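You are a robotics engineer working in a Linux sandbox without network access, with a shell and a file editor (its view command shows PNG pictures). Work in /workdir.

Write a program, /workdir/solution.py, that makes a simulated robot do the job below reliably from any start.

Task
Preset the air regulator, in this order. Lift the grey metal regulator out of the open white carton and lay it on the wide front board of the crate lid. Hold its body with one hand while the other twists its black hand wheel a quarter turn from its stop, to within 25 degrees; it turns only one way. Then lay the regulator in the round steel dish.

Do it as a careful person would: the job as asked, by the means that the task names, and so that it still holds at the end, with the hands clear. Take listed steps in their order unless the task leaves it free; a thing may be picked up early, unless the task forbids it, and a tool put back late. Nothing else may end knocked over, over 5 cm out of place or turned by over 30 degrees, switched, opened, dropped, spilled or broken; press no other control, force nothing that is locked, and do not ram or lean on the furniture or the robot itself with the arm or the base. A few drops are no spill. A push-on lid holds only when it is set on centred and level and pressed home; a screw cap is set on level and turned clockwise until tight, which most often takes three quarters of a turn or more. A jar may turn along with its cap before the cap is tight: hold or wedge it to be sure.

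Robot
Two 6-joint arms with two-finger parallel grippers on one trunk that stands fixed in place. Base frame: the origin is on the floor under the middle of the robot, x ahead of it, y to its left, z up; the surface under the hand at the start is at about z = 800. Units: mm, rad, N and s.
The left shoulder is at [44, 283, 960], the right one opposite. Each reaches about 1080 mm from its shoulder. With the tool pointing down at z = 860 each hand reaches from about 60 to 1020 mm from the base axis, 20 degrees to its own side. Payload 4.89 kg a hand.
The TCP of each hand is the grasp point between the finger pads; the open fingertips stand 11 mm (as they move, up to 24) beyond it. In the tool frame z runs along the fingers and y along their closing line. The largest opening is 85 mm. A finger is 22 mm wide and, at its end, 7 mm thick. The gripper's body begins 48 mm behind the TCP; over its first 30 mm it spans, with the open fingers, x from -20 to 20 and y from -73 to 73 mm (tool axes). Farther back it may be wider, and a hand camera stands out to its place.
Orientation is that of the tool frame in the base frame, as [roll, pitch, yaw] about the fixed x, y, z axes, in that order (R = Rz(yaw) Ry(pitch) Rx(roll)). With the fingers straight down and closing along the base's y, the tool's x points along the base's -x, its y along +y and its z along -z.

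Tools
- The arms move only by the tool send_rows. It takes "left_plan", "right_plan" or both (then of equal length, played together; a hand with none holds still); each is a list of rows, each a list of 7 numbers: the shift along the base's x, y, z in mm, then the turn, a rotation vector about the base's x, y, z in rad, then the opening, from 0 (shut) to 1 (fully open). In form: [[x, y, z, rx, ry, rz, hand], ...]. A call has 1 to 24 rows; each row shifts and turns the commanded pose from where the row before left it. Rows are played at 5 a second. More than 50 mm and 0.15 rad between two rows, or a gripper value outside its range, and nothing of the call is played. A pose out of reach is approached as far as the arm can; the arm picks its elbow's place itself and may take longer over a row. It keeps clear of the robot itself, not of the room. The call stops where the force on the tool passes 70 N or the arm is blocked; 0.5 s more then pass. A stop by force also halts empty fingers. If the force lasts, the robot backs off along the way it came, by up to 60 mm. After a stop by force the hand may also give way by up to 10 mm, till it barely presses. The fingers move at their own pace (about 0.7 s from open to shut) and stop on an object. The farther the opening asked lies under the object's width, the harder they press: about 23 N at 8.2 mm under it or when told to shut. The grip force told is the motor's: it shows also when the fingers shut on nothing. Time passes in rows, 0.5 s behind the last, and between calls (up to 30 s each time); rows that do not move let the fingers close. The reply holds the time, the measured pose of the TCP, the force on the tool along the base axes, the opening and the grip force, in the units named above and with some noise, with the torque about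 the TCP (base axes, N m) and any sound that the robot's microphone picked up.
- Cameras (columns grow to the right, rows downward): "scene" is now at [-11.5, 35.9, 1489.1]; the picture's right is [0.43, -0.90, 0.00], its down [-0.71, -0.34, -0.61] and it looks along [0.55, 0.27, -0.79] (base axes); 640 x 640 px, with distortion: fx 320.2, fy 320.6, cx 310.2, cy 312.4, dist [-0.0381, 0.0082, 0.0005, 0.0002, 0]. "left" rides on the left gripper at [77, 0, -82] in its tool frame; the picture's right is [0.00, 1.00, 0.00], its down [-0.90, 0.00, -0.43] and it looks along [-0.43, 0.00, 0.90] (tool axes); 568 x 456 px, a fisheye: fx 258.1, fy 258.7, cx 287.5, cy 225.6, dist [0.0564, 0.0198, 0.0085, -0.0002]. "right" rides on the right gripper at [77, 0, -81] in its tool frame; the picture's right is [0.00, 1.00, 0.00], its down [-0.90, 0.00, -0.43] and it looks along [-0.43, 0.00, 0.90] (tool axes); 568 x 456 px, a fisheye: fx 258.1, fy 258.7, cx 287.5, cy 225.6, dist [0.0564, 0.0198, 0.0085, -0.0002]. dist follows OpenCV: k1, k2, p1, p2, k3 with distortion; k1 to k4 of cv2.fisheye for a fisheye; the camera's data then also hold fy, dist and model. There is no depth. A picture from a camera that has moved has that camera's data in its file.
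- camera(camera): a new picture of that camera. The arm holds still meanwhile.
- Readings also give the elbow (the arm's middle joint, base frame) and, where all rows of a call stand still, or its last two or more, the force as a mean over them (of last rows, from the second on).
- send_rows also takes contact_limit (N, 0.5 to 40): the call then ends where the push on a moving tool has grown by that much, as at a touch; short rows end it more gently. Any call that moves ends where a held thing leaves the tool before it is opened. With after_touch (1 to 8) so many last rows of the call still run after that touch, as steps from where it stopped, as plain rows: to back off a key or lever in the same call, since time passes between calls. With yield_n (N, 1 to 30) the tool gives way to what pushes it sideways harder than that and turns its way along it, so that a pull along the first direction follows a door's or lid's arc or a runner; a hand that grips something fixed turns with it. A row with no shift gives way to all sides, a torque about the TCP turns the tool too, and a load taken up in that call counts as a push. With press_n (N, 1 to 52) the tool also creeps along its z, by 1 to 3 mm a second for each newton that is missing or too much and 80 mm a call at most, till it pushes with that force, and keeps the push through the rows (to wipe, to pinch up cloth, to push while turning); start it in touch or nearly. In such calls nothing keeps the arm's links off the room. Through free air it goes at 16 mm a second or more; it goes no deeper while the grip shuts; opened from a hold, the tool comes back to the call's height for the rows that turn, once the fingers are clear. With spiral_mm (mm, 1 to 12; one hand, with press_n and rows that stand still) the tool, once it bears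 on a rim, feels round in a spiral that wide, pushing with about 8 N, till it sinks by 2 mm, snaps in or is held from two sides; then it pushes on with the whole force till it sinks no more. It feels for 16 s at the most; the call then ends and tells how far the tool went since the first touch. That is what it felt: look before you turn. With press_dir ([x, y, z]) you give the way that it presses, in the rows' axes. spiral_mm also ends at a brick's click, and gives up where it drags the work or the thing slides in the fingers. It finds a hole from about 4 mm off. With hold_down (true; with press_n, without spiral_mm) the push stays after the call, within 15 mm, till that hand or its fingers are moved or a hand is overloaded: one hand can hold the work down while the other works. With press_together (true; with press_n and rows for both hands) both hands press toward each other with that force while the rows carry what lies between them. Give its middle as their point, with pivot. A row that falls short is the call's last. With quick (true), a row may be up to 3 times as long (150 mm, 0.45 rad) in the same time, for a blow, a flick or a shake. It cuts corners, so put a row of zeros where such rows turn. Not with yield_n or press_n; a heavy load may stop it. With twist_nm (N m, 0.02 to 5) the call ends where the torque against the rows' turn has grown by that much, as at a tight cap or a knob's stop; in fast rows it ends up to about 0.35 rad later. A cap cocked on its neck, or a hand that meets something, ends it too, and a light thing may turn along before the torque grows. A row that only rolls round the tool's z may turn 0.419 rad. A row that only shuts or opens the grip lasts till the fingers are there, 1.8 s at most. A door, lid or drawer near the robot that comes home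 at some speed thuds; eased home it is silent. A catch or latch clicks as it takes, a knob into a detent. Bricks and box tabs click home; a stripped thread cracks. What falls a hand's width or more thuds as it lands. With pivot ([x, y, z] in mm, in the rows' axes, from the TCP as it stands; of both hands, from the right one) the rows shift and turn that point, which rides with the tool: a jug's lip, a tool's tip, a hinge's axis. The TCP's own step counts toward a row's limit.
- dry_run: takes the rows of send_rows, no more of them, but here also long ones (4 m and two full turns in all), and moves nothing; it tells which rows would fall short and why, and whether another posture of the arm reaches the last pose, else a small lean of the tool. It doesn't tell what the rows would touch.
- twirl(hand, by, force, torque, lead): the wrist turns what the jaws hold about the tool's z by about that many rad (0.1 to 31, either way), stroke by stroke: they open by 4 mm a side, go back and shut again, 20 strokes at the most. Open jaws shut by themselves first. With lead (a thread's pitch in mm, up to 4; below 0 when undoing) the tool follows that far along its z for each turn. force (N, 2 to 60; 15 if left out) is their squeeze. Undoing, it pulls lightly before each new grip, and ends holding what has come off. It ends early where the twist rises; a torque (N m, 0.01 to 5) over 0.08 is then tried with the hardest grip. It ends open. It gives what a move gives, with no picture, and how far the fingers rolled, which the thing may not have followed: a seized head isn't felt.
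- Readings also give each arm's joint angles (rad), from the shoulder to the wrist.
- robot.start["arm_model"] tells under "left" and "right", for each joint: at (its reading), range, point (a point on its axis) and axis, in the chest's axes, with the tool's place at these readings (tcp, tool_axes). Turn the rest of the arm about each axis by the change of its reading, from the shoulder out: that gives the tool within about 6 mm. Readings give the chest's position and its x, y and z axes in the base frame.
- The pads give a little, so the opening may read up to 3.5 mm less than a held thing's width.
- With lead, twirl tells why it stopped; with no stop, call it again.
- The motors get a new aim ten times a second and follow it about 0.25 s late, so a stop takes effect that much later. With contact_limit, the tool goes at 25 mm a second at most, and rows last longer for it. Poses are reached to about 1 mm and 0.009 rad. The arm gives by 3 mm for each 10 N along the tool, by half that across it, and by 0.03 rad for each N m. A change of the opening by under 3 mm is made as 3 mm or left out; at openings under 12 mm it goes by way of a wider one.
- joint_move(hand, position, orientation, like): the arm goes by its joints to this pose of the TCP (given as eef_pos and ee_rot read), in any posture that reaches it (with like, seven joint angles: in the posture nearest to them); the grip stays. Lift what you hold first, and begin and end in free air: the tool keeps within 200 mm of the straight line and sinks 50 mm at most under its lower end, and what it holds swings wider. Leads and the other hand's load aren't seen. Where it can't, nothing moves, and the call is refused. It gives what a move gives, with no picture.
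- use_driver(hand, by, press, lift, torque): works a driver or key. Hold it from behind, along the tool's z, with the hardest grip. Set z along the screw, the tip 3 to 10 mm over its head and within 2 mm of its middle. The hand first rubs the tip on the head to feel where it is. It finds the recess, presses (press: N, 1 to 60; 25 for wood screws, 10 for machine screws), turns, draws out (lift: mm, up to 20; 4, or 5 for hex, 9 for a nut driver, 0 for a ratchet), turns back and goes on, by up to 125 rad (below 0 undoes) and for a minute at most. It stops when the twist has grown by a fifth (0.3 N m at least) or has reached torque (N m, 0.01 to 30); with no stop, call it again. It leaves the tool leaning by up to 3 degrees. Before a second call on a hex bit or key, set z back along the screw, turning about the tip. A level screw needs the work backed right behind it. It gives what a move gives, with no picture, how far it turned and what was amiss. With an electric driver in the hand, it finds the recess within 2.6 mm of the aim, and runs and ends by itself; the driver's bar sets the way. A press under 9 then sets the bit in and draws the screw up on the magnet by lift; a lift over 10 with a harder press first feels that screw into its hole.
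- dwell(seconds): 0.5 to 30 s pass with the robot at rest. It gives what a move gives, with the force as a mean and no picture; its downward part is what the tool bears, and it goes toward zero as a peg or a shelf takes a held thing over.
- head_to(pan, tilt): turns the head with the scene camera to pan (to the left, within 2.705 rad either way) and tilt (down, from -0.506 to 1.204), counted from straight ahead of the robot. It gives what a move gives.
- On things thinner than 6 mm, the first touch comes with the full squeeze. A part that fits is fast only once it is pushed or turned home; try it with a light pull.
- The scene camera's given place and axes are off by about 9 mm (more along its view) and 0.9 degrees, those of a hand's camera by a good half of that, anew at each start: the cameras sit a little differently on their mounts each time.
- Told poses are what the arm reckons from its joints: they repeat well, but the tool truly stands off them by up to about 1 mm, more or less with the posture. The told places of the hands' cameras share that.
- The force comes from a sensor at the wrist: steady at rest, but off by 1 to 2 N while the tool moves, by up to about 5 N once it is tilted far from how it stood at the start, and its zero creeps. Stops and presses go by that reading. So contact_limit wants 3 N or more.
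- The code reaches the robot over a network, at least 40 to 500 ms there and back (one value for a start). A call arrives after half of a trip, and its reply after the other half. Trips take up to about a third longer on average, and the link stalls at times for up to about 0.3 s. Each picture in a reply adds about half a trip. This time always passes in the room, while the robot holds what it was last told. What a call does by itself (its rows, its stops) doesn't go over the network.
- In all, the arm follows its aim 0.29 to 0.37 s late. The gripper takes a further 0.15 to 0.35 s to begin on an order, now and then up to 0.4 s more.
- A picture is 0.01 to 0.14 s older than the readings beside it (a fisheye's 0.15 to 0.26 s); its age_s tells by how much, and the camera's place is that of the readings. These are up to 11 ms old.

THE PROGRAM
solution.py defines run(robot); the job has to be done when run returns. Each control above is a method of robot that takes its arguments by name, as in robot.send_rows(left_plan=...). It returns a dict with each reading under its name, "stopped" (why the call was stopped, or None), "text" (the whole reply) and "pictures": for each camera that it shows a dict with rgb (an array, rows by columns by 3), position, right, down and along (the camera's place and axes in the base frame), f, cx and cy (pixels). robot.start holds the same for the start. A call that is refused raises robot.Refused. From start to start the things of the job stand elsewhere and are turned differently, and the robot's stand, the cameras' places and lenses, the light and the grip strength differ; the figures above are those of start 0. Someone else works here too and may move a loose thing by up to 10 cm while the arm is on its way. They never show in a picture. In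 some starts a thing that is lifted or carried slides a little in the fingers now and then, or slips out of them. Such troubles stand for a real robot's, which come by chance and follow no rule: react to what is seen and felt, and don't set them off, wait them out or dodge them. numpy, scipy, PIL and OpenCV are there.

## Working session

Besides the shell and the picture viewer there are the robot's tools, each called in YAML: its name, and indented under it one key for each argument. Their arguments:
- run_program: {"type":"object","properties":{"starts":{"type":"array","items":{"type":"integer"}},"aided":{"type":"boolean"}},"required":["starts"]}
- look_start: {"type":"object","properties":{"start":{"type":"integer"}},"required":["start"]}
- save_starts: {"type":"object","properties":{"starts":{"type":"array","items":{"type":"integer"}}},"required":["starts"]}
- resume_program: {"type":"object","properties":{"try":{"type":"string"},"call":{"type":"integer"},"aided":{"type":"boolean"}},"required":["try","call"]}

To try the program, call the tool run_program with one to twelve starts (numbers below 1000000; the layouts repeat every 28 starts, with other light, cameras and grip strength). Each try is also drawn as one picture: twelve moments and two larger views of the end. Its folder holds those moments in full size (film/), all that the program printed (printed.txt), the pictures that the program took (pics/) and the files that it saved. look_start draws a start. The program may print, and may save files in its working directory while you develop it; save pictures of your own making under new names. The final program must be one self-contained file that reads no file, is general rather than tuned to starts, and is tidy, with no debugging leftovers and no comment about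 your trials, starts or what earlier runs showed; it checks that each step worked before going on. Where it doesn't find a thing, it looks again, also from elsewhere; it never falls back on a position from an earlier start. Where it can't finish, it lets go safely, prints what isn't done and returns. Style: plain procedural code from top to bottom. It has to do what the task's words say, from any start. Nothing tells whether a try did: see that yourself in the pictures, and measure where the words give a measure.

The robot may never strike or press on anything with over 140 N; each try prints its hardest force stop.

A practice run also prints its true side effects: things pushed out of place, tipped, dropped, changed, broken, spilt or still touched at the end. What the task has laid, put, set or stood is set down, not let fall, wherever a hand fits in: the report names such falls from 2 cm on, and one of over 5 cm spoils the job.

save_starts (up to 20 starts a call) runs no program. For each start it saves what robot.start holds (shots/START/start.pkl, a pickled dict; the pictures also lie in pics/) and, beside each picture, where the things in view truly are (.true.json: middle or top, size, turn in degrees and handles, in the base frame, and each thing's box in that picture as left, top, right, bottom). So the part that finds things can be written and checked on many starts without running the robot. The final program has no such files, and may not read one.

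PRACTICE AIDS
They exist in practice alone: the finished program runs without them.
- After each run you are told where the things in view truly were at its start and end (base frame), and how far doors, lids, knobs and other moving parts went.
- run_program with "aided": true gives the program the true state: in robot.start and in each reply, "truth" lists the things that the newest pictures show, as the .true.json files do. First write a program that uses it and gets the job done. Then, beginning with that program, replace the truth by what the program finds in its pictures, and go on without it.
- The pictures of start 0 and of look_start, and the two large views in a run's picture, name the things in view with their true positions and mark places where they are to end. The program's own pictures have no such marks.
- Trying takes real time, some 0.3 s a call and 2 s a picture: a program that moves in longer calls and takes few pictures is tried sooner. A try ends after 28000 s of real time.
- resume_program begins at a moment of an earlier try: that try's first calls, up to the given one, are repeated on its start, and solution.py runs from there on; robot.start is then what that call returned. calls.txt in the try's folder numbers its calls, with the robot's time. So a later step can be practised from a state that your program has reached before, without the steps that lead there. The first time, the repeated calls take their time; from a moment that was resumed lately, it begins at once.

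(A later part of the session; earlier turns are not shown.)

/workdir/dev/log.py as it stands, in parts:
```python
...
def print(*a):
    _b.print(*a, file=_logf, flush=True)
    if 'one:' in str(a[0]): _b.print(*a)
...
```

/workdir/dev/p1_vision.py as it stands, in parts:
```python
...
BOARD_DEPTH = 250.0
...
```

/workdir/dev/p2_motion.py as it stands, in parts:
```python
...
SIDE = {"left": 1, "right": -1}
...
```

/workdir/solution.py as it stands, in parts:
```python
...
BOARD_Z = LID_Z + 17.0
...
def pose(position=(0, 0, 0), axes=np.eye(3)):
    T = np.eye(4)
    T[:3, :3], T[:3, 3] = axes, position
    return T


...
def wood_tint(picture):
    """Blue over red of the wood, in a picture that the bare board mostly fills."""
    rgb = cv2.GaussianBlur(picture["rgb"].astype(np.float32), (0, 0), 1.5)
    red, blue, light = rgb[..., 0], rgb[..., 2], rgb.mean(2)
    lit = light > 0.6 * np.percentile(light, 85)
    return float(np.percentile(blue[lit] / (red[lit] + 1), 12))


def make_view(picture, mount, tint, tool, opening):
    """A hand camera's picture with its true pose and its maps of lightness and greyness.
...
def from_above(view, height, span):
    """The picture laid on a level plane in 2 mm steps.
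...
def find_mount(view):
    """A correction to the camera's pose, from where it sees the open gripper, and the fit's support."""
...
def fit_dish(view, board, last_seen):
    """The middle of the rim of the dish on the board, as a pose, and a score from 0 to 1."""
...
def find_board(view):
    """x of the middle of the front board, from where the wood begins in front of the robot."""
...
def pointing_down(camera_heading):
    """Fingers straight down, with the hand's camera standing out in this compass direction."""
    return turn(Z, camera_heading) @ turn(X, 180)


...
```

View /workdir/runs/027_start24/film.png

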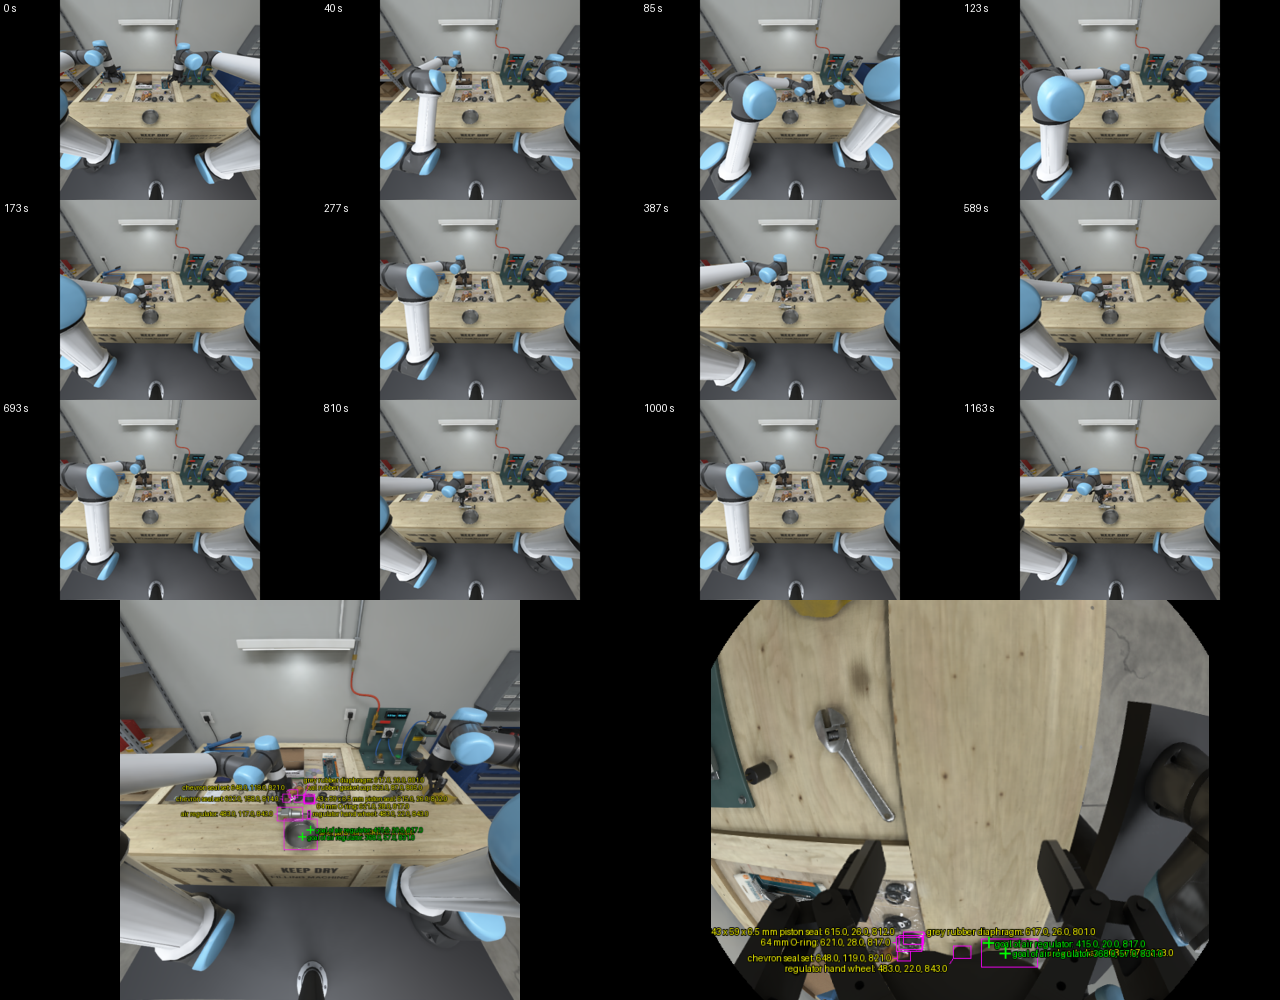

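```bash
cd /workdir; ls runs/027_start24/pics | head -80; cat dev/p1_vision.py | sed -n 1,520p
```

```text
000_left.json
000_left.png
000_right.json
000_right.png
000_scene.json
000_scene.png
003_left.json
003_left.png
007_right.json
007_right.png
010_left.json
010_left.png
014_right.json
014_right.png
019_left.json
019_left.png
023_left.json
023_left.png
026_left.json
026_left.png
035_left.json
035_left.png
047_left.json
047_left.png
050_left.json
050_left.png
058_right.json
058_right.png
088_left.json
088_left.png
091_left.json
091_left.png
102_left.json
102_left.png
106_left.json
106_left.png
109_left.json
109_left.png
113_left.json
113_left.png
116_left.json
116_left.png
120_left.json
120_left.png
123_left.json
123_left.png
127_left.json
127_left.png
130_left.json
130_left.png
134_left.json
134_left.png
143_left.json
143_left.png
147_left.json
147_left.png
155_left.json
155_left.png
158_left.json
158_left.png
161_left.json
161_left.png
165_left.json
165_left.png
168_left.json
168_left.png
171_left.json
171_left.png
175_left.json
175_left.png
178_left.json
178_left.png
181_left.json
181_left.png
185_left.json
185_left.png
194_left.json
194_left.png
197_left.json
197_left.png
"""Preset the air regulator: carton -> front board -> quarter turn of the wheel -> steel dish.

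Poses are 4 x 4 matrices in the base frame (mm). The regulator's own frame has its origin in the
middle of the metal body, x along its axis toward the hand wheel and z through a flat face.
"""
import itertools
import math

import cv2
import numpy as np
from scipy.optimize import least_squares
from scipy.spatial.transform import Rotation

X, Y, Z = np.eye(3)

LID_Z = 800.0           # the crate lid; the heights that matter are measured or felt
CARTON_Z = LID_Z + 2.0
BOARD_Z = LID_Z + 17.0
BOARD_DEPTH = 250.0
BLOCK = 26.0            # half the side of the regulator's square block
BLOCK_X = -17.0         # middle of the block, with its flange, along the regulator's axis
WHEEL_X = 95.0          # middle of the hand wheel along the regulator's axis
WHEEL_RADIUS = 20.0
DISH_RADIUS = 74.0
DISH_HEIGHT = 42.0

# Straight edges of one half of the open gripper as its own camera sees them (tool frame):
# both ends, and the number of points to measure on each.
GRIPPER_EDGES = [
    ((9.9, 8.4, -48.2), (9.9, 14.0, -48.2), 4),
    ((17.0, 22.3, -57.3), (16.7, 29.5, -48.8), 8),
    ((-11.0, 42.6, -20.1), (-11.0, 42.6, 4.4), 10),
    ((-4.6, 42.6, 11.0), (6.4, 42.6, 11.0), 6),
    ((10.3, 43.0, 8.4), (10.6, 48.7, 8.2), 5),
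    ((7.0, 55.9, -2.2), (6.8, 56.1, -18.9), 8),
    ((7.0, 61.3, -31.1), (6.9, 66.0, -32.8), 4),
    ((12.2, 66.1, -34.7), (12.2, 69.6, -34.8), 3),
    ((11.8, 73.6, -44.3), (11.6, 71.8, -59.4), 8),
]


# ---------------------------------------------------------------- geometry

def unit(v):
    return v / np.linalg.norm(v, axis=-1, keepdims=True)


def pose(position=(0, 0, 0), axes=np.eye(3)):
    T = np.eye(4)
    T[:3, :3], T[:3, 3] = axes, position
    return T


def turn(axis, degrees):
    return pose(axes=Rotation.from_rotvec(unit(axis) * math.radians(degrees)).as_matrix())


def inverse(T):
    return np.linalg.inv(T)


def apply(T, points):
    return np.asarray(points, float) @ T[:3, :3].T + T[:3, 3]


def heading(T):
    """Compass direction of the frame's x axis, 0 to 360 degrees."""
    return math.degrees(math.atan2(T[1, 0], T[0, 0])) % 360


def apart(A, B):
    """Distance (mm) and angle (degrees) between two poses."""
    angle = Rotation.from_matrix(A[:3, :3].T @ B[:3, :3]).magnitude()
    return np.linalg.norm(A[:3, 3] - B[:3, 3]), math.degrees(angle)


def level_distance(A, B):
    """Distance (mm) between two poses as seen from above."""
    return math.dist(A[:2, 3], B[:2, 3])


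def round_part(*rings):
    angles = np.linspace(0, 2 * np.pi, 24, endpoint=False)
    return np.array([[x, r * np.cos(a), r * np.sin(a)] for x, r in rings for a in angles])


def square_part(*rings):
    corners = [(1, 0.88), (0.96, 0.96), (0.88, 1)]
    return np.array([[x, r * a * sy, r * b * sz] for x, r in rings for a, b in corners
                     for sy in (-1, 1) for sz in (-1, 1)])


# Convex parts of the regulator as they show in a picture, where their shaded edges fade a little:
# cap, block, flange, bonnet, stem and hand wheel.
REGULATOR = [
    round_part((-62.5, 13.7), (-41, 16.1)),
    square_part((-41, 22.8), (-38.5, 25.3), (-5.5, 25.3), (-3, 22.8)),
    round_part((-3, 25), (7, 25)),
    round_part((7, 19), (55, 15.5)),
    round_part((55, 3), (90, 3)),
    round_part((90, WHEEL_RADIUS), (100, WHEEL_RADIUS)),
]


# ---------------------------------------------------------------- pictures

def wood_tint(picture):
    """Blue over red of the wood, in a picture that the bare board mostly fills."""
    rgb = cv2.GaussianBlur(picture["rgb"].astype(np.float32), (0, 0), 1.5)
    red, blue, light = rgb[..., 0], rgb[..., 2], rgb.mean(2)
    lit = light > 0.6 * np.percentile(light, 85)
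    return float(np.percentile(blue[lit] / (red[lit] + 1), 12))


def make_view(picture, mount, tint, tool, opening):
    """A hand camera's picture with its true pose and its maps of lightness and greyness.

    Both maps are relative to the wood, which fills most of any picture: wood has lightness 1 and
    greyness 0, bare metal has greyness near 1, whatever the exposure and the colour cast.
    Overexposed wood looks grey too, so the map of glare tells where the colour is lost.
    """
    rgb = cv2.GaussianBlur(picture["rgb"].astype(np.float32), (0, 0), 0.7)
    red, blue, light = rgb[..., 0], rgb[..., 2], rgb.mean(2)
    level = np.percentile(light, 80)
    light, grey = light / level, np.float32((blue / tint - red) / (0.33 * (red + 0.1 * level)))
    axes = np.column_stack([picture[k] for k in ("right", "down", "along")])
    return dict(lens=picture, camera=pose(picture["position"], axes) @ mount, tool=tool,
                opening=opening, light=light, grey=grey, glare=np.clip((rgb.max(2) - 246) / 6, 0, 1),
                colour=np.dstack([light, 0.26 * grey * np.minimum(light, 1)]).astype(np.float32),
                covered=np.zeros_like(light))


def project(view, points):
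    lens = view["lens"]
    x, y, z = np.moveaxis(apply(inverse(view["camera"]), points), -1, 0)
    radius = np.hypot(x, y) + 1e-9
    angle = np.arctan2(radius, z)
    scale = angle * np.polyval([*lens["dist"][3::-1], 1], angle ** 2) / radius
    return np.stack([lens["f"] * x * scale + lens["cx"], lens["fy"] * y * scale + lens["cy"]], -1)


def sample(image, pixels):
    """The image's values at a list or a grid of pixel positions."""
    grid = np.float32(pixels if pixels.ndim == 3 else pixels[None])
    values = cv2.remap(image, grid[..., 0], grid[..., 1], cv2.INTER_LINEAR, borderMode=cv2.BORDER_REPLICATE)
    return values if pixels.ndim == 3 else values[0]


def in_picture(view, points):
    rows, columns = view["light"].shape
    pixels = project(view, points)
    u, v = np.moveaxis(pixels, -1, 0)
    inside = (u > 4) & (u < columns - 5) & (v > 4) & (v < rows - 5)
    inside &= np.hypot(u - columns / 2, v - rows / 2) < 0.54 * columns
    return inside & (sample(view["covered"], pixels) == 0)


def cover_load(view, regulator):
    """Mark the part of the picture that the held regulator covers."""
    for part in REGULATOR:
        hull = cv2.convexHull(project(view, apply(regulator, part)).astype(np.int32))
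        cv2.fillConvexPoly(view["covered"], hull, 1)
    view["covered"] = cv2.dilate(view["covered"], np.ones((9, 9)))


def fingertip(opening):
    """How far the fingertips stand beyond the TCP."""
    return float(np.interp(opening, [0, 38, 50, 64, 85], [24, 22, 21, 18, 11]))


def in_sight(view, points):
    """Which points lie in the picture, not hidden by the camera's own gripper or by its load."""
    to_tool = inverse(view["tool"])
    eye, local = apply(to_tool, view["camera"][:3, 3]), apply(to_tool, points)
    half, tip = view["opening"] / 2, fingertip(view["opening"])
    seen = in_picture(view, points)
    for plane in (-12, 0, 12):
        share = (eye[0] - plane) / np.maximum(eye[0] - local[..., 0], 1e-6)
        y = abs(eye[1] + share * (local[..., 1] - eye[1]))
        z = eye[2] + share * (local[..., 2] - eye[2])
        pad = (z < tip + 2) & (y > half - 2) & (y < half + 16)
        links = (z < tip - 34) & (y > 0.7 * half - 8) & (y < 80)
        palm = (z < -42) & (y < 80)
        seen &= ~((share < 1) & (pad | links | palm))
    return seen


def from_above(view, height, span):
    """The picture laid on a level plane in 2 mm steps.

    Gives the points, which of them are seen, their lightness, and their greyness twice: with
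    glare doubted, and as it looks.
    """
    ticks = np.arange(-span, span + 1, 2.0)
    x, y = np.meshgrid(view["camera"][0, 3] + ticks, view["camera"][1, 3] + ticks)
    points = np.stack([x, y, np.full_like(x, height)], -1)
    pixels = project(view, points)
    light, grey, glare = (sample(view[name], pixels) for name in ("light", "grey", "glare"))
    return points, in_sight(view, points), light, grey * (1 - 0.75 * glare), grey


def peaks(score, points):
    """The three highest peaks of a score laid on a plane, each with its point."""
    score, found = np.array(score, np.float32), []
    for _ in range(3):
        _, top, _, (column, row) = cv2.minMaxLoc(score)
        found.append((top, points[row, column]))
        cv2.circle(score, (column, row), 25, -1, -1)
    return found


# ---------------------------------------------------------------- fitting outlines to edges

def pixels_and_normals(view, points, tangents):
    pixels = project(view, points)
    along = unit(project(view, points + 0.1 * tangents) - pixels)
    return pixels, np.stack([along[..., 1], -along[..., 0]], -1)


def nearest_edges(maps, pixels, normals, reach):
    """For each outline point: the offset (px) to the best edge along its normal, and its contrast."""
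    offsets = np.arange(-reach - 2, reach + 2.01, 0.25)
    line = pixels[:, None] + offsets[None, :, None] * normals[:, None]
    side = 1.5 * np.stack([-normals[:, 1], normals[:, 0]], -1)[:, None]
    profile = sum(sample(maps, line + k * side) for k in (-1, 0, 1)).reshape(*line.shape[:2], -1) / 3
    contrast = np.linalg.norm(profile[:, 8:] - profile[:, :-8], axis=2)
    offsets, middle = offsets[5:-5], contrast[:, 1:-1]
    edges = middle * ((middle >= contrast[:, 2:]) & (middle >= contrast[:, :-2]))
    best = np.argmax(np.sqrt(edges) * np.exp(-0.5 * (offsets / reach) ** 2), axis=1)
    return offsets[best], edges[np.arange(len(best)), best]


def fit_outline(view, maps, outline, start, spread, reaches):
    """Move a model from `start` until its outline lies on the picture's edges.

    `outline(view, T)` gives points and tangents in the model's frame. `spread` says how far the
    model may be off, along (mm) and about (degrees) its axes. Returns the pose and the share of
    the outline that lies on an edge.
    """
    def moved(v):
        return start @ pose(v[:3], Rotation.from_rotvec(np.radians(v[3:])).as_matrix())

    def misfit(v):
        off = ((project(view, apply(moved(v), points)) - targets) * normals).sum(1)
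        robust = np.sign(off) * np.sqrt(np.log1p((off / (0.25 * reach)) ** 2))
        return np.r_[weights * robust, v / spread]

    v = np.zeros(6)
    for reach in (*reaches, None):
        T = moved(v)
        points, tangents = outline(view, T)
        if len(points) < 25:
            return T, 0.0
        pixels, normals = pixels_and_normals(view, apply(T, points), tangents @ T[:3, :3].T)
        offsets, contrast = nearest_edges(maps, pixels, normals, reach or 3)
        weights = np.clip(contrast / 0.1, 0, 1)
        if reach is None:
            return T, float(np.mean(weights * (abs(offsets) <= 1.25)))
        targets = pixels + offsets[:, None] * normals
        v = least_squares(misfit, v, method="lm", max_nfev=60).x


def gripper_outline(view, T):
    points = np.vstack([np.linspace(a, b, n) for a, b, n in GRIPPER_EDGES])
    tangents = np.vstack([np.tile(unit(np.subtract(b, a)), (n, 1)) for a, b, n in GRIPPER_EDGES])
    points = np.vstack([points, points * [1, -1, 1]])
    tangents = np.vstack([tangents, tangents * [-1, 1, -1]])
    keep = in_picture(view, apply(T, points))
    return points[keep], tangents[keep]


def find_mount(view):
    """A correction to the camera's pose, from where it sees the open gripper, and the fit's support."""
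    tool = view["tool"]
    points, tangents = gripper_outline(view, tool)
    points = apply(tool, points)
    normals = pixels_and_normals(view, points, tangents @ tool[:3, :3].T)[1]
    across, deep = np.arange(-12, 12.1, 1.5), np.arange(-24, 24.1, 2)
    shifts = np.array(list(itertools.product(across, across, deep))) @ view["camera"][:3, :3].T
    pixels = project(view, points + shifts[:, None])
    light = cv2.GaussianBlur(view["light"], (0, 0), 1.3)
    darker_inside = sample(light, pixels + 3 * normals) - sample(light, pixels - 3 * normals)
    starts = []
    for shift in shifts[np.argsort(-np.clip(darker_inside, -0.2, 0.2).mean(1))[:60]]:
        if len(starts) < 6 and all(np.linalg.norm(shift - other) > 2.2 for other in starts):
            starts.append(shift)
    fits = [fit_outline(view, view["light"], gripper_outline, pose(shift) @ tool,
                        (6, 6, 6, 0.35, 0.35, 0.35), (4, 3, 2.5)) for shift in starts]
    seen, support = max(fits, key=lambda fit: fit[1])
    return inverse(view["camera"]) @ tool @ inverse(seen) @ view["camera"], support


def regulator_outline(view, T):
    """The silhouette of the union of the regulator's parts, as far as it is in sight."""
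    eye = apply(inverse(T), view["camera"][:3, 3])
    ahead = unit(-eye)
    if ((np.vstack(REGULATOR) - eye) @ ahead).min() < 10:       # it would touch the camera
        return np.empty((0, 3)), np.empty((0, 3))
    right = unit(np.cross(ahead, X))
    screen = np.column_stack([right, np.cross(ahead, right)])

    def flat(p):
        return (p - eye) @ screen / ((p - eye) @ ahead)[:, None] * np.linalg.norm(eye)

    hulls = [part[cv2.convexHull(flat(part).astype(np.float32), returnPoints=False)[:, 0]]
             for part in REGULATOR]
    points, tangents = [], []
    for hull in hulls:
        loop = np.vstack([hull, hull[:1]])
        run = np.r_[0, np.cumsum(np.linalg.norm(np.diff(flat(loop), axis=0), axis=1))]
        marks = np.arange(0, run[-1], 2.5)
        along = np.column_stack([np.interp(marks, run, c) for c in loop.T])
        keep = in_sight(view, apply(T, along))
        for other in hulls:
            if other is not hull:
                corners = flat(other)
                sides = unit(np.roll(corners, -1, 0) - corners)
                d = flat(along)[:, None] - corners
                keep &= (sides[:, 0] * d[..., 1] - sides[:, 1] * d[..., 0]).min(1) < -1.5
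        points.append(along[keep])
        tangents.append(np.diff(loop, axis=0)[np.searchsorted(run, marks, "right") - 1][keep])
    return np.vstack(points), unit(np.vstack(tangents))


def fit_regulator(view, start, spread):
    return fit_outline(view, view["colour"], regulator_outline, start, spread, (12, 8, 5, 4, 3))


def looks_like_regulator(view, T, wheel_must_show):
    """0 to 1: smooth grey metal on block and bonnet, and a black wheel, where the pose puts them."""
    eye = apply(inverse(T), view["camera"][:3, 3])
    facing = math.degrees(math.atan2(-eye[1], eye[2]))
    lines = [apply(T @ turn(X, facing + aside), np.linspace((14, 0, 19), (50, 0, 16.4), 10))
             for aside in (-40, -20, 0, 20, 40)]
    lines += [apply(T @ turn(X, 90 * round(facing / 90)), np.linspace((-35, y, BLOCK), (-9, y, BLOCK), 10))
              for y in (-18, -14, 14, 18)]
    lines = np.array(lines)[in_sight(view, np.array(lines)).all(1)]
    wheel = apply(T, [(WHEEL_X, y, z) for y in (-11, 0, 11) for z in (-8, 0, 8)])
    wheel = wheel[in_sight(view, wheel)]
    if len(lines) < 4 or (wheel_must_show and len(wheel) < 6):
        return 0.0
    light, grey, glare = (sample(view[name], project(view, lines)) for name in ("light", "grey", "glare"))
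    metal = np.mean((grey > 0.4) & (grey < 1.6) & (light > 0.25) | (glare > 0.5))
    roughness = np.median(abs(np.diff(light)).mean(1)) / np.mean(light)
    wheel_light = np.percentile(sample(view["light"], project(view, wheel)), 70) if len(wheel) else 0
    return float(np.interp(metal, [0.4, 0.8], [0, 1]) * np.interp(roughness, [0.028, 0.05], [1, 0])
                 * np.interp(wheel_light, [0.38, 0.55], [1, 0]))


def regulator_guesses(view, board, axis_z, slope):
    """Poses of that height and slope at which the picture shows the regulator's metal shape.

    They are ranked twice: with the black wheel, and without it, as it hardly shows in the carton.
    """
    points, seen, light, *greys = from_above(view, axis_z + 15, span=400)
    seen &= points[..., 0] > board - BOARD_DEPTH / 2 - 10
    near = np.linalg.norm(points[..., :2] - view["camera"][:2, 3], axis=-1) < 300
    metals = np.interp(greys, [0.2, 0.8, 1.4, 2], [0, 1, 1, 0]) * np.clip(light / 0.5, 0, 1)
    black = np.clip(2 - light / 0.3, 0, 1)
    ticks = np.arange(-130, 131, 2.0)
    x, y = np.meshgrid(ticks, ticks)

    def mean_over(image, shape):
        return cv2.filter2D(np.float32(image * seen), -1, np.float32(shape / shape.sum()))

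    with_wheel, without_wheel = [], []
    for yaw in range(0, 360, 10):
        along, across, _ = np.moveaxis(apply(turn(Z, -yaw), np.stack([x, y, 0 * x], -1)), -1, 0)
        half = np.interp(along, [-63, -61, -42, -40, 6, 8, 54, 56], [-99, 13, 15, 24, 24, 18, 15, -99])
        halo = np.interp(along, [-76, -74, -52, -50, 16, 18, 104, 106], [-99, 28, 28, 40, 40, 32, 28, -99])
        off_wheel = np.maximum(abs(along - WHEEL_X) - 7, abs(across) - 17)
        wheel = mean_over(black, off_wheel < 0) - mean_over(black, (off_wheel > 10) & (off_wheel < 18))
        for found, metal, bonus in zip((with_wheel, without_wheel), metals, (wheel, 0)):
            body = mean_over(metal, abs(across) < half)
            beside = mean_over(metal, (abs(across) < halo) & (abs(across) > half + 4))
            for top, place in peaks((body * (1 + bonus) - beside) * near, points):
                found.append((top, pose(place - 15 * Z) @ turn(Z, yaw) @ turn(Y, -slope)))
    return best_distinct(with_wheel, 8) + best_distinct(without_wheel, 5)


def best_distinct(found, count):
    """Of pairs of a score and a pose, the best poses that differ from one another."""
    poses = []
    for score, T in sorted(found, key=lambda pair: -pair[0]):
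        if score > 0.15 and all(apart(T, P)[0] > 30 or apart(T, P)[1] > 35 for P in poses):
            poses.append(T)
        if len(poses) == count:
            break
    return poses


def dish_outline(view, T):
    angles = np.linspace(0, 2 * np.pi, 120, endpoint=False)
    radial = np.column_stack([np.cos(angles), np.sin(angles), 0 * angles])
    keep = in_sight(view, apply(T, DISH_RADIUS * radial))
    return DISH_RADIUS * radial[keep], np.cross(Z, radial)[keep]


def fit_dish(view, board, last_seen):
    """The middle of the rim of the dish on the board, as a pose, and a score from 0 to 1."""
    points, seen, light, grey, _ = from_above(view, BOARD_Z + DISH_HEIGHT, span=460)
    steel = np.float32(np.interp(grey, [0.15, 0.7], [0, 1]) * np.clip(light / 0.25, 0, 1))
    radius = np.hypot(*np.meshgrid(*[np.arange(-100, 101, 2.0)] * 2))

    def mean_over(inner, outer):
        ring = np.float32((radius >= inner) & (radius < outer))
        area = cv2.filter2D(np.float32(seen), -1, ring, borderType=cv2.BORDER_CONSTANT)
        total = cv2.filter2D(steel * seen, -1, ring, borderType=cv2.BORDER_CONSTANT)
        return total / np.maximum(area, 1), area / ring.sum()

    (inside, share), (outside, _) = mean_over(40, DISH_RADIUS - 2), mean_over(DISH_RADIUS + 2, 90)
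    on_board = abs(points[..., 0] - board) < BOARD_DEPTH / 2 + 20
    guesses = peaks((inside - outside) * (share > 0.35) * on_board, points)
    if last_seen is not None:
        guesses.append((0.42, last_seen[:3, 3]))
    fits = []
    for top, place in guesses:
        for shift in (0 * X, 4 * X, -4 * X, 4 * Y, -4 * Y):
            rim, support = fit_outline(view, view["colour"], dish_outline, pose(place + shift),
                                       (10, 10, 0.01, 0.01, 0.01, 0.01), (6, 4, 3))
            fits.append((rim, support * min(1.0, top / 0.45)))
    return max(fits, key=lambda fit: fit[1])


def find_board(view):
    """x of the middle of the front board, from where the wood begins in front of the robot."""
    points, seen, light, grey, _ = from_above(view, BOARD_Z, span=250)
    wood = (seen & (grey < 0.42) & (light > 0.45)).astype(np.uint8)
    wood = cv2.morphologyEx(wood, cv2.MORPH_OPEN, np.ones((5, 15), np.uint8))
    first = wood.argmax(1)
    rows = np.flatnonzero((first > 5) & seen[np.arange(len(first)), first - 5])
    if len(rows) < 40:
        return None
    edge = points[rows, first[rows], 0]
    if np.median(abs(edge - np.median(edge))) > 15:
        return None
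    return float(np.median(edge)) + BOARD_DEPTH / 2
```

```bash
cd /workdir; cat runs/027_start24/pics/102_left.json; python3 - <<'E'
from PIL import Image, ImageDraw
ids=['003','010','088','091','102','106','109','113','116','120','123','127']
W,H=568,456
im=Image.new('RGB',(W*3,H*4))
for i,n in enumerate(ids):
    p=Image.open(f'runs/027_start24/pics/{n}_left.png').convert('RGB')
    ImageDraw.Draw(p).text((5,5),n,fill=(255,255,0))
    im.paste(p,((i%3)*W,(i//3)*H))
im.save('/tmp/m24.png')
E
ls dev
```

```text
{"position": [603.8, 199.7, 1012.1], "right": [1.0, -0.0066, 0.0008], "down": [-0.0061, -0.8732, 0.4874], "along": [-0.0026, -0.4874, -0.8732], "f": 258.1, "cx": 287.5, "cy": 225.6, "fy": 258.7, "dist": [0.0564, 0.0198, 0.0085, -0.0002], "model": "fisheye", "age_s": 0.237}a1.py
ba.py
base.py
cal0.npy
cal0b.npy
ds.py
e1.py
e2.py
e3.py
ev.py
feat.py
fing.npy
fingers.py
fitdims.py
fits.pkl
fits.py
geo.py
inject.py
log.py
mont.py
p1_good025.py.bak
p1_vision.py
p2_good025.py.bak
p2_motion.py
p2_redo.py.bak
t.py
veto.py
x1.py
```

View /tmp/m24.png

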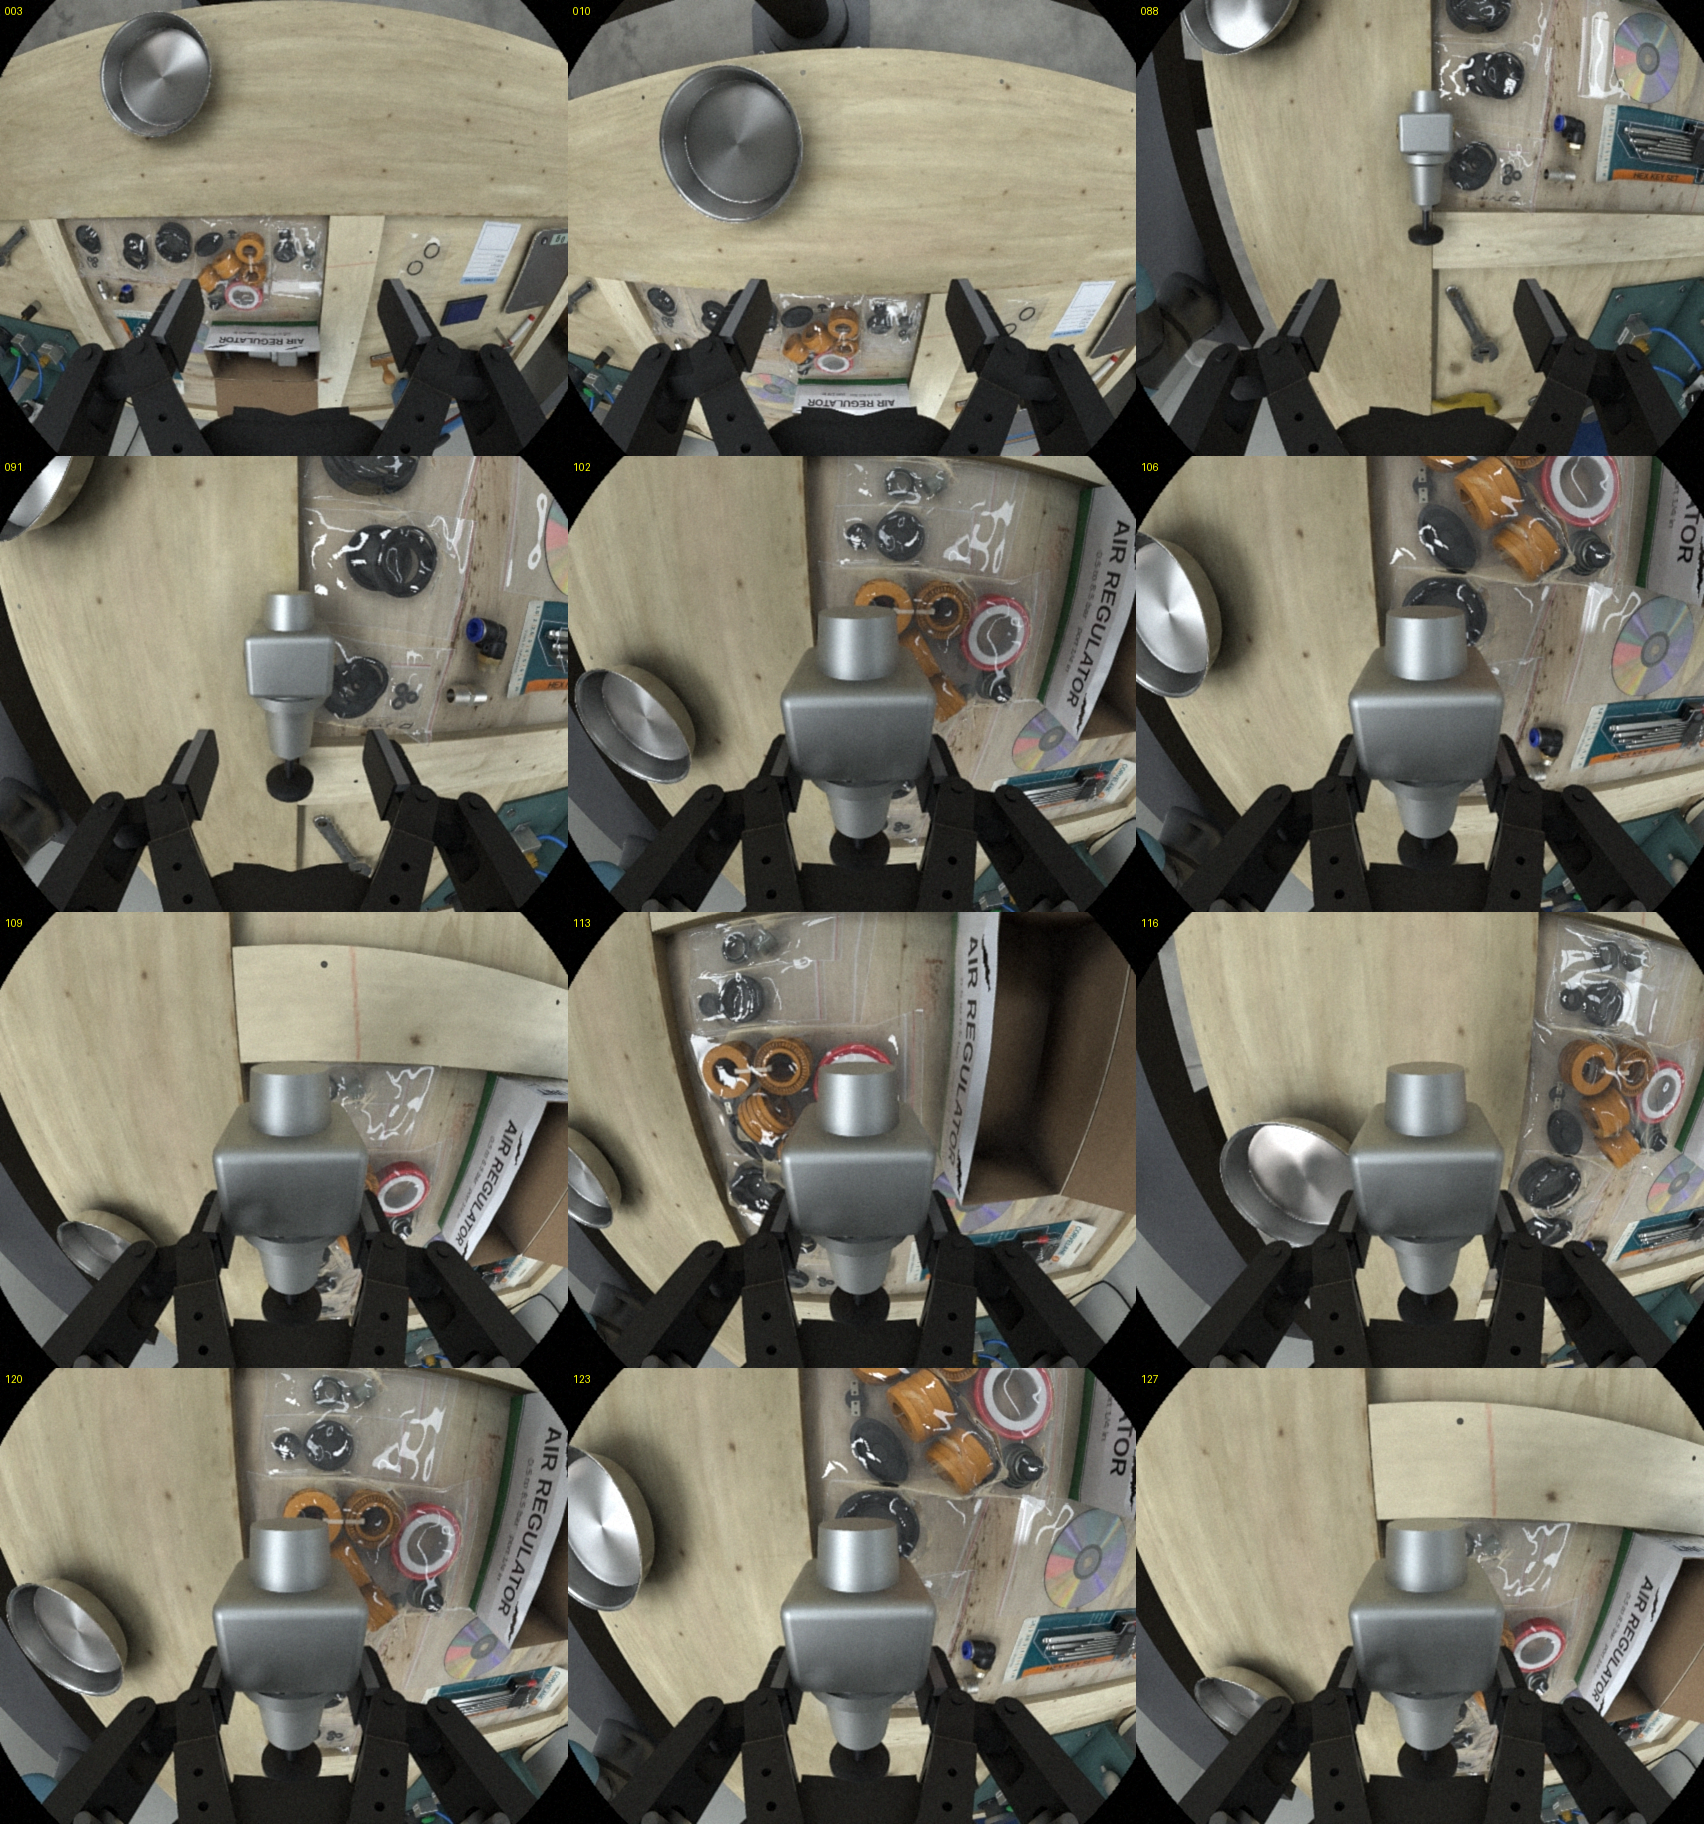

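```bash
cd /workdir; cat dev/ds.py | head -80; cat dev/ev.py | head -60; cat mk.sh; nproc
```

```text
from ev import *
def dataset(pat='../runs/0*_start*/p*.pkl',skip=('006',)):
    for f in sorted(glob.glob(pat)):
        if any('/'+s in f for s in skip) and not f.endswith(('p03.pkl','p04.pkl','p06.pkl')): continue
        r=pickle.load(open(f,'rb'))
        if 'mount' not in r or 'truth' not in r: continue
        v,T=lv(f); v['name']=f.split('/')[2][:3]+'/'+f.split('start')[1].split('/')[0]+'/'+f.split('/')[-1][:-4]; v['file']=f
        if np.allclose(r['mount'],np.eye(4)): v['camera']=v['camera']@find_mount(v)[0]
        yield v,T
import pickle,glob,sys,json,os,time
from p1_vision import *
from PIL import Image
def toolpose(st,h): return pose(st[h+'_eef_pos'],Rotation.from_euler('xyz',st[h+'_ee_rot']).as_matrix())
def startview(d,h,mount=np.eye(4)): return make_view(d['pictures'][h],mount,wood_tint(d['pictures'][h]),toolpose(d,h),d[h+'_width'])
def firstpic(f,h):
    for g in sorted(glob.glob(os.path.dirname(f)+'/p*.pkl')):
        r=pickle.load(open(g,'rb'))
        if h in r['pictures']: return r['pictures'][h]
def loadview(f,mounts):
    r=pickle.load(open(f,'rb')); h=list(r['pictures'])[0]
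    if h=='scene': return None,None
    st=r['state']
    v=make_view(r['pictures'][h],mounts[h],wood_tint(firstpic(f,h)),toolpose(st,h),st[h+'_width']); v['hand']=h
    return v,{t['name']:t for t in r.get('truth',[])}
def truepose(T):
    if 'air regulator' not in T: return None
    t=T['air regulator']; c=np.array(t['centre']); w=T.get('regulator hand wheel')
    if w: x=unit(-unit(np.array(w['axis']))+2*unit(np.array(w['centre'])-c)+np.array([np.cos(np.radians(t['yaw'])),np.sin(np.radians(t['yaw'])),-w['axis'][2]])*(abs(w['axis'][2])<.2)*(w['axis'][1]*np.sin(np.radians(t['yaw']))+w['axis'][0]*np.cos(np.radians(t['yaw']))<0))
    else: x=np.array([np.cos(np.radians(t['yaw'])),np.sin(np.radians(t['yaw'])),0])
    y=unit(np.cross(Z,x)); return pose(c,np.column_stack([x,y,np.cross(x,y)]))
def err(Tt,T):
    D=inverse(Tt)@T; return np.r_[D[:3,3],np.degrees(Rotation.from_matrix(D[:3,:3]).as_rotvec())]
def overlay(v,T,outl=regulator_outline,K=2,half=110):
    im=cv2.resize(v['lens']['rgb'],None,fx=K,fy=K,interpolation=cv2.INTER_CUBIC); im=(255*(im/255.)**.7).astype(np.uint8)
    uv=project(v,apply(T,outl(v,T)[0]))
    for p in uv: cv2.circle(im,tuple(((p+.5)*K-.5).round().astype(int).tolist()),1,(255,0,0),-1)
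    c=(uv.max(0)+uv.min(0))/2 if len(uv) else np.array([284,228])
    return cv2.getRectSubPix(im,(2*half*K,2*half*K),tuple((c*K).tolist()))
def montage(ims,cols,out='/workdir/view/a.png',sc=1):
    while len(ims)%cols: ims.append(np.zeros_like(ims[0]))
    M=np.vstack([np.hstack(ims[i:i+cols]) for i in range(0,len(ims),cols)])
    if sc!=1: M=cv2.resize(M,None,fx=sc,fy=sc,interpolation=cv2.INTER_AREA)
    Image.fromarray(M).save(out)
np.set_printoptions(suppress=True,precision=1,linewidth=200)
def lv(f):
    r=pickle.load(open(f,'rb')); h=list(r['pictures'])[0]
    v,T=loadview(f,{h:r['mount']}); v['stack']=r['stack']; return v,T
def full(v,Ts=(),K=1):
    im=v['lens']['rgb'].copy()
    if K!=1: im=cv2.resize(im,None,fx=K,fy=K,interpolation=cv2.INTER_CUBIC)
    for T,c in zip(Ts,((255,0,0),(0,255,0),(0,0,255))):
        if T is None: continue
        for p in project(v,apply(T,regulator_outline(v,T)[0])): cv2.circle(im,tuple(((p+.5)*K-.5).round().astype(int).tolist()),0,c,-1)
    return im
#!/bin/bash
cd /workdir
if [ "$1" = final ]; then cat dev/p1_vision.py dev/p2_motion.py > solution.py; else cat dev/p1_vision.py dev/p2_motion.py dev/log.py $1 > solution.py; fi
python3 -c "import ast;ast.parse(open('solution.py').read())"
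2
```

```bash
cd /workdir; cat > /tmp/sv.py <<'E'
import sys, json, numpy as np
sys.path.insert(0,'/workdir')
from PIL import Image
import solution as S
from solution import *
def load(path):
    j=json.load(open(path+'.json')); j['rgb']=np.array(Image.open(path+'.png').convert('RGB'))
    for k in ('position','right','down','along'): j[k]=np.array(j[k])
    return j
d='runs/027_start24/pics/'
for n,hand,p in (('003_left','left',(500,220,1080)),('007_right','right',(500,-220,1080)),('010_left','left',(420,180,1000)),('014_right','right',(420,-180,1000))):
    pic=load(d+n); tint=wood_tint(pic)
    tool=pose(p)@pointing_down(180)
    v=make_view(pic,np.eye(4),tint,tool,85)
    c,fit=find_mount(v); v['camera']=v['camera']@c
    b=find_board(v)
    print(n,pic['position'],'tint',round(tint,3),'mount',round(fit,2),'board',b)
    for bb in (b,415):
        if bb: 
            r,s=fit_dish(v,bb,None); print('   dish',bb,r[:3,3].round(),round(s,2))
    points, seen, light, grey, _ = from_above(v, BOARD_Z, span=250)
    wood = (seen & (grey < 0.42) & (light > 0.45)).astype(np.uint8)
    wood2 = cv2.morphologyEx(wood, cv2.MORPH_OPEN, np.ones((5, 15), np.uint8))
    Image.fromarray(np.hstack([np.uint8(np.clip(light*180*seen,0,255)),np.uint8(np.clip(grey*200,0,255)),wood*255,wood2*255])).save(f'/tmp/b_{n}.png')
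ims=[Image.open(f'/tmp/b_{n}.png') for n in ('003_left','007_right','010_left','014_right')]
Image.fromarray(np.vstack([np.array(i) for i in ims])).save('/tmp/b.png')
E
python3 /tmp/sv.py
```

```text
003_left [ 423.3  220.4 1160.1] tint 0.781 mount 0.93 board 559.8940095657189
   dish 559.8940095657189 [618. 565. 859.] 0.43
   dish 415 [370.  57. 859.] 0.97
007_right [ 422.9 -219.2 1162.2] tint 0.757 mount 0.92 board 406.0387412487291
   dish 406.0387412487291 [368.  57. 859.] 0.86
   dish 415 [368.  57. 859.] 0.86
010_left [ 343.2  180.5 1080. ] tint 0.785 mount 0.91 board 405.8071557195294
   dish 405.8071557195294 [369.  57. 859.] 0.81
   dish 415 [369.  57. 859.] 0.81
014_right [ 343.4 -179.5 1082.4] tint 0.754 mount 0.98 board 405.9832822832097
   dish 405.9832822832097 [368.  58. 859.] 0.82
   dish 415 [368.  58. 859.] 0.82
```

View /tmp/b.png

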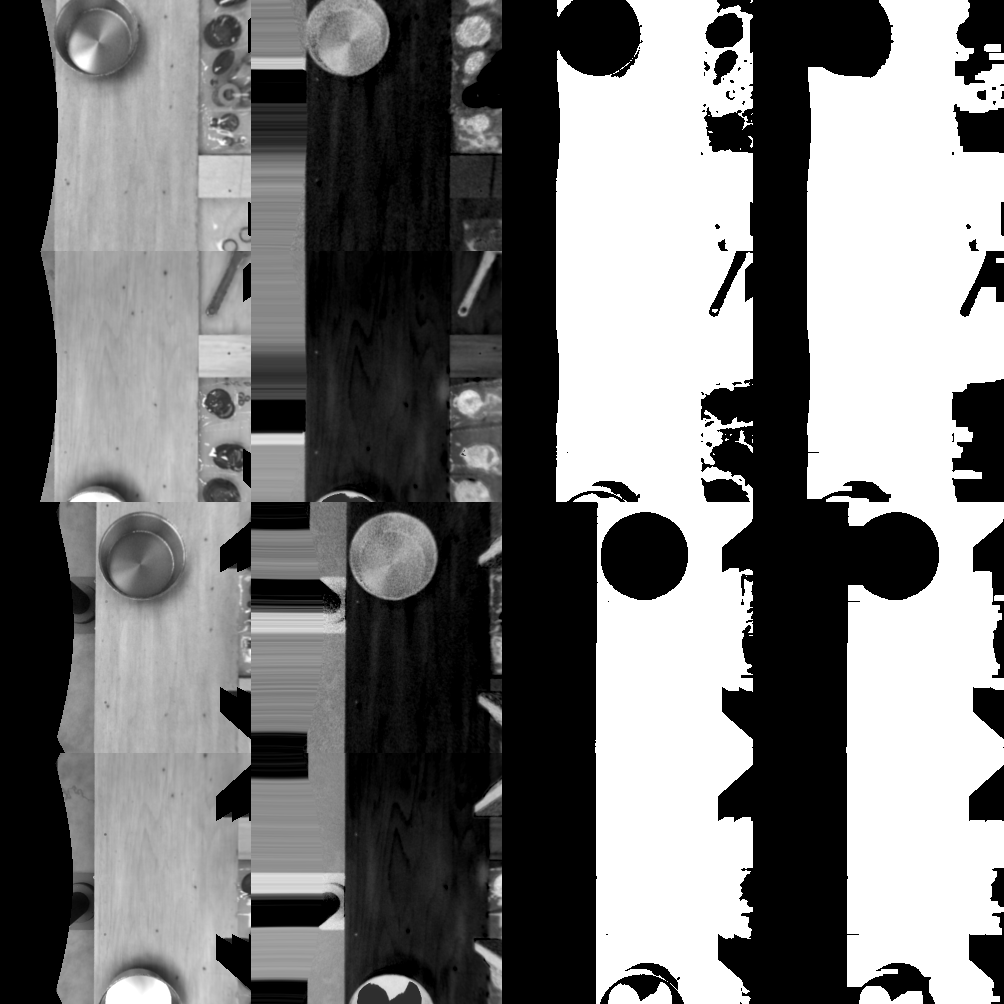

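```bash
cd /workdir; cp dev/p1_vision.py dev/p1_run027.py.bak; cp dev/p2_motion.py dev/p2_run027.py.bak
python3 - <<'E'
p='dev/p1_vision.py'; s=open(p).read()
old=s[s.index("def find_board(view):"):]
new='''def find_board(view):
    """x of the middle of the front board, from where the wood begins in front of the robot.

    That edge must run straight through most of the picture, as the dish's rim does not.
    """
    points, seen, light, grey, _ = from_above(view, BOARD_Z, span=250)
    wood = (seen & (grey < 0.42) & (light > 0.45)).astype(np.uint8)
    wood = cv2.morphologyEx(wood, cv2.MORPH_OPEN, np.ones((5, 15), np.uint8))
    rows = np.flatnonzero(wood.any(1))
    first = wood[rows].argmax(1)
    begins = points[rows, first, 0]
    on_edge = (first > 5) & seen[rows, first - 5]
    if on_edge.sum() < 40:
        return None
    edge = float(np.median(begins[on_edge]))
    return edge + BOARD_DEPTH / 2 if np.mean(abs(begins - edge) < 12) > 0.55 else None
'''
open(p,'w').write(s.replace(old,new))
E
./mk.sh final
cat > /tmp/bd.py <<'E'
import sys, json, glob, os, re, numpy as np, collections
sys.path.insert(0,'/workdir')
from PIL import Image
from solution import *
import importlib.util
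sp=importlib.util.spec_from_file_location('old','/workdir/runs/027_start20/solution.py'); O=importlib.util.module_from_spec(sp); sp.loader.exec_module(O)
def load(path):
    j=json.load(open(path+'.json')); j['rgb']=np.array(Image.open(path+'.png').convert('RGB'))
    for k in ('position','right','down','along'): j[k]=np.array(j[k])
    return j
res=collections.defaultdict(list)
for d in sorted(glob.glob('/workdir/runs/0*_start*')):
    m=re.search(r'start(\d+)',d); st=int(m.group(1)); tint={}; out=[]
    for f in sorted(glob.glob(d+'/pics/0[01]*_*.json'))[:12]:
        if 'scene' in f or 'true' in f or '/000_' in f: continue
        j=json.load(open(f)); hand='left' if 'left' in os.path.basename(f) else 'right'
        for p in ((500,220,1080),(420,180,1000)):
            p=np.array(p)*[1,SIDE[hand],1]
            if np.linalg.norm(np.array(j['position'])-(p+[-77,0,82]))<12:
                pic=load(f[:-5]); tint.setdefault(hand,wood_tint(pic))
                v=make_view(pic,np.eye(4),tint[hand],pose(p)@pointing_down(180),85)
                a,b=O.find_board(v),find_board(v)
                out.append((hand[0]+str(p[0]),a and round(a),b and round(b)))
    if out: res[st%28].append((os.path.basename(d),out))
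n=0
for L in sorted(res):
    vals=[b for _,o in res[L] for _,a,b in o if b]
    med=np.median(vals) if vals else None
    n+=sum(len(o) for _,o in res[L])
    print('layout',L,'runs',len(res[L]),'median',med,'range',(min(vals),max(vals)) if vals else None,'none',sum(b is None for _,o in res[L] for _,a,b in o))
    for name,o in res[L]:
        if any((a is None)!=(b is None) or (a and abs(a-b)>1) for _,a,b in o): print('     ',name,o)
print(n)
E
time python3 /tmp/bd.py
```

```text
layout 0 runs 7 median 408.0 range (396, 414) none 2
layout 1 runs 4 median 454.0 range (444, 468) none 0
layout 2 runs 3 median 454.0 range (445, 458) none 0
layout 3 runs 8 median 503.0 range (493, 512) none 0
layout 4 runs 6 median 406.0 range (400, 414) none 1
layout 5 runs 3 median 410.0 range (406, 412) none 3
      018_start565 [('l500', 410, 410), ('r500', 572, None)]
layout 6 runs 3 median 449.0 range (444, 464) none 0
layout 7 runs 6 median 501.5 range (496, 508) none 0
layout 8 runs 7 median 456.0 range (446, 462) none 0
layout 9 runs 4 median 455.0 range (440, 465) none 0
layout 10 runs 4 median 407.0 range (398, 415) none 1
layout 11 runs 6 median 503.5 range (500, 511) none 0
layout 12 runs 2 median 403.5 range (401, 406) none 2
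layout 13 runs 5 median 408.0 range (400, 422) none 3
layout 14 runs 4 median 458.5 range (454, 466) none 0
layout 15 runs 3 median 411.0 range (402, 414) none 0
layout 16 runs 2 median 451.5 range (448, 458) none 0
layout 17 runs 1 median 505.0 range (502, 508) none 0
layout 18 runs 3 median 458.0 range (452, 464) none 0
layout 19 runs 4 median 457.0 range (446, 464) none 0
layout 20 runs 1 median 457.0 range (452, 462) none 0
layout 21 runs 1 median 403.0 range (402, 404) none 0
layout 22 runs 1 median 404.5 range (400, 409) none 0
layout 23 runs 1 median 411.0 range (410, 412) none 0
layout 24 runs 1 median 408.0 range (408, 410) none 1
      027_start24 [('l500', 562, None), ('r500', 410, 410), ('l420', 408, 408), ('r420', 408, 408)]
layout 25 runs 1 median 460.5 range (457, 464) none 0
layout 26 runs 1 median 499.0 range (498, 500) none 0
layout 27 runs 1 median 448.0 range (444, 452) none 0
190
real	0m11.891s
user	0m11.057s
sys	0m0.111s
```

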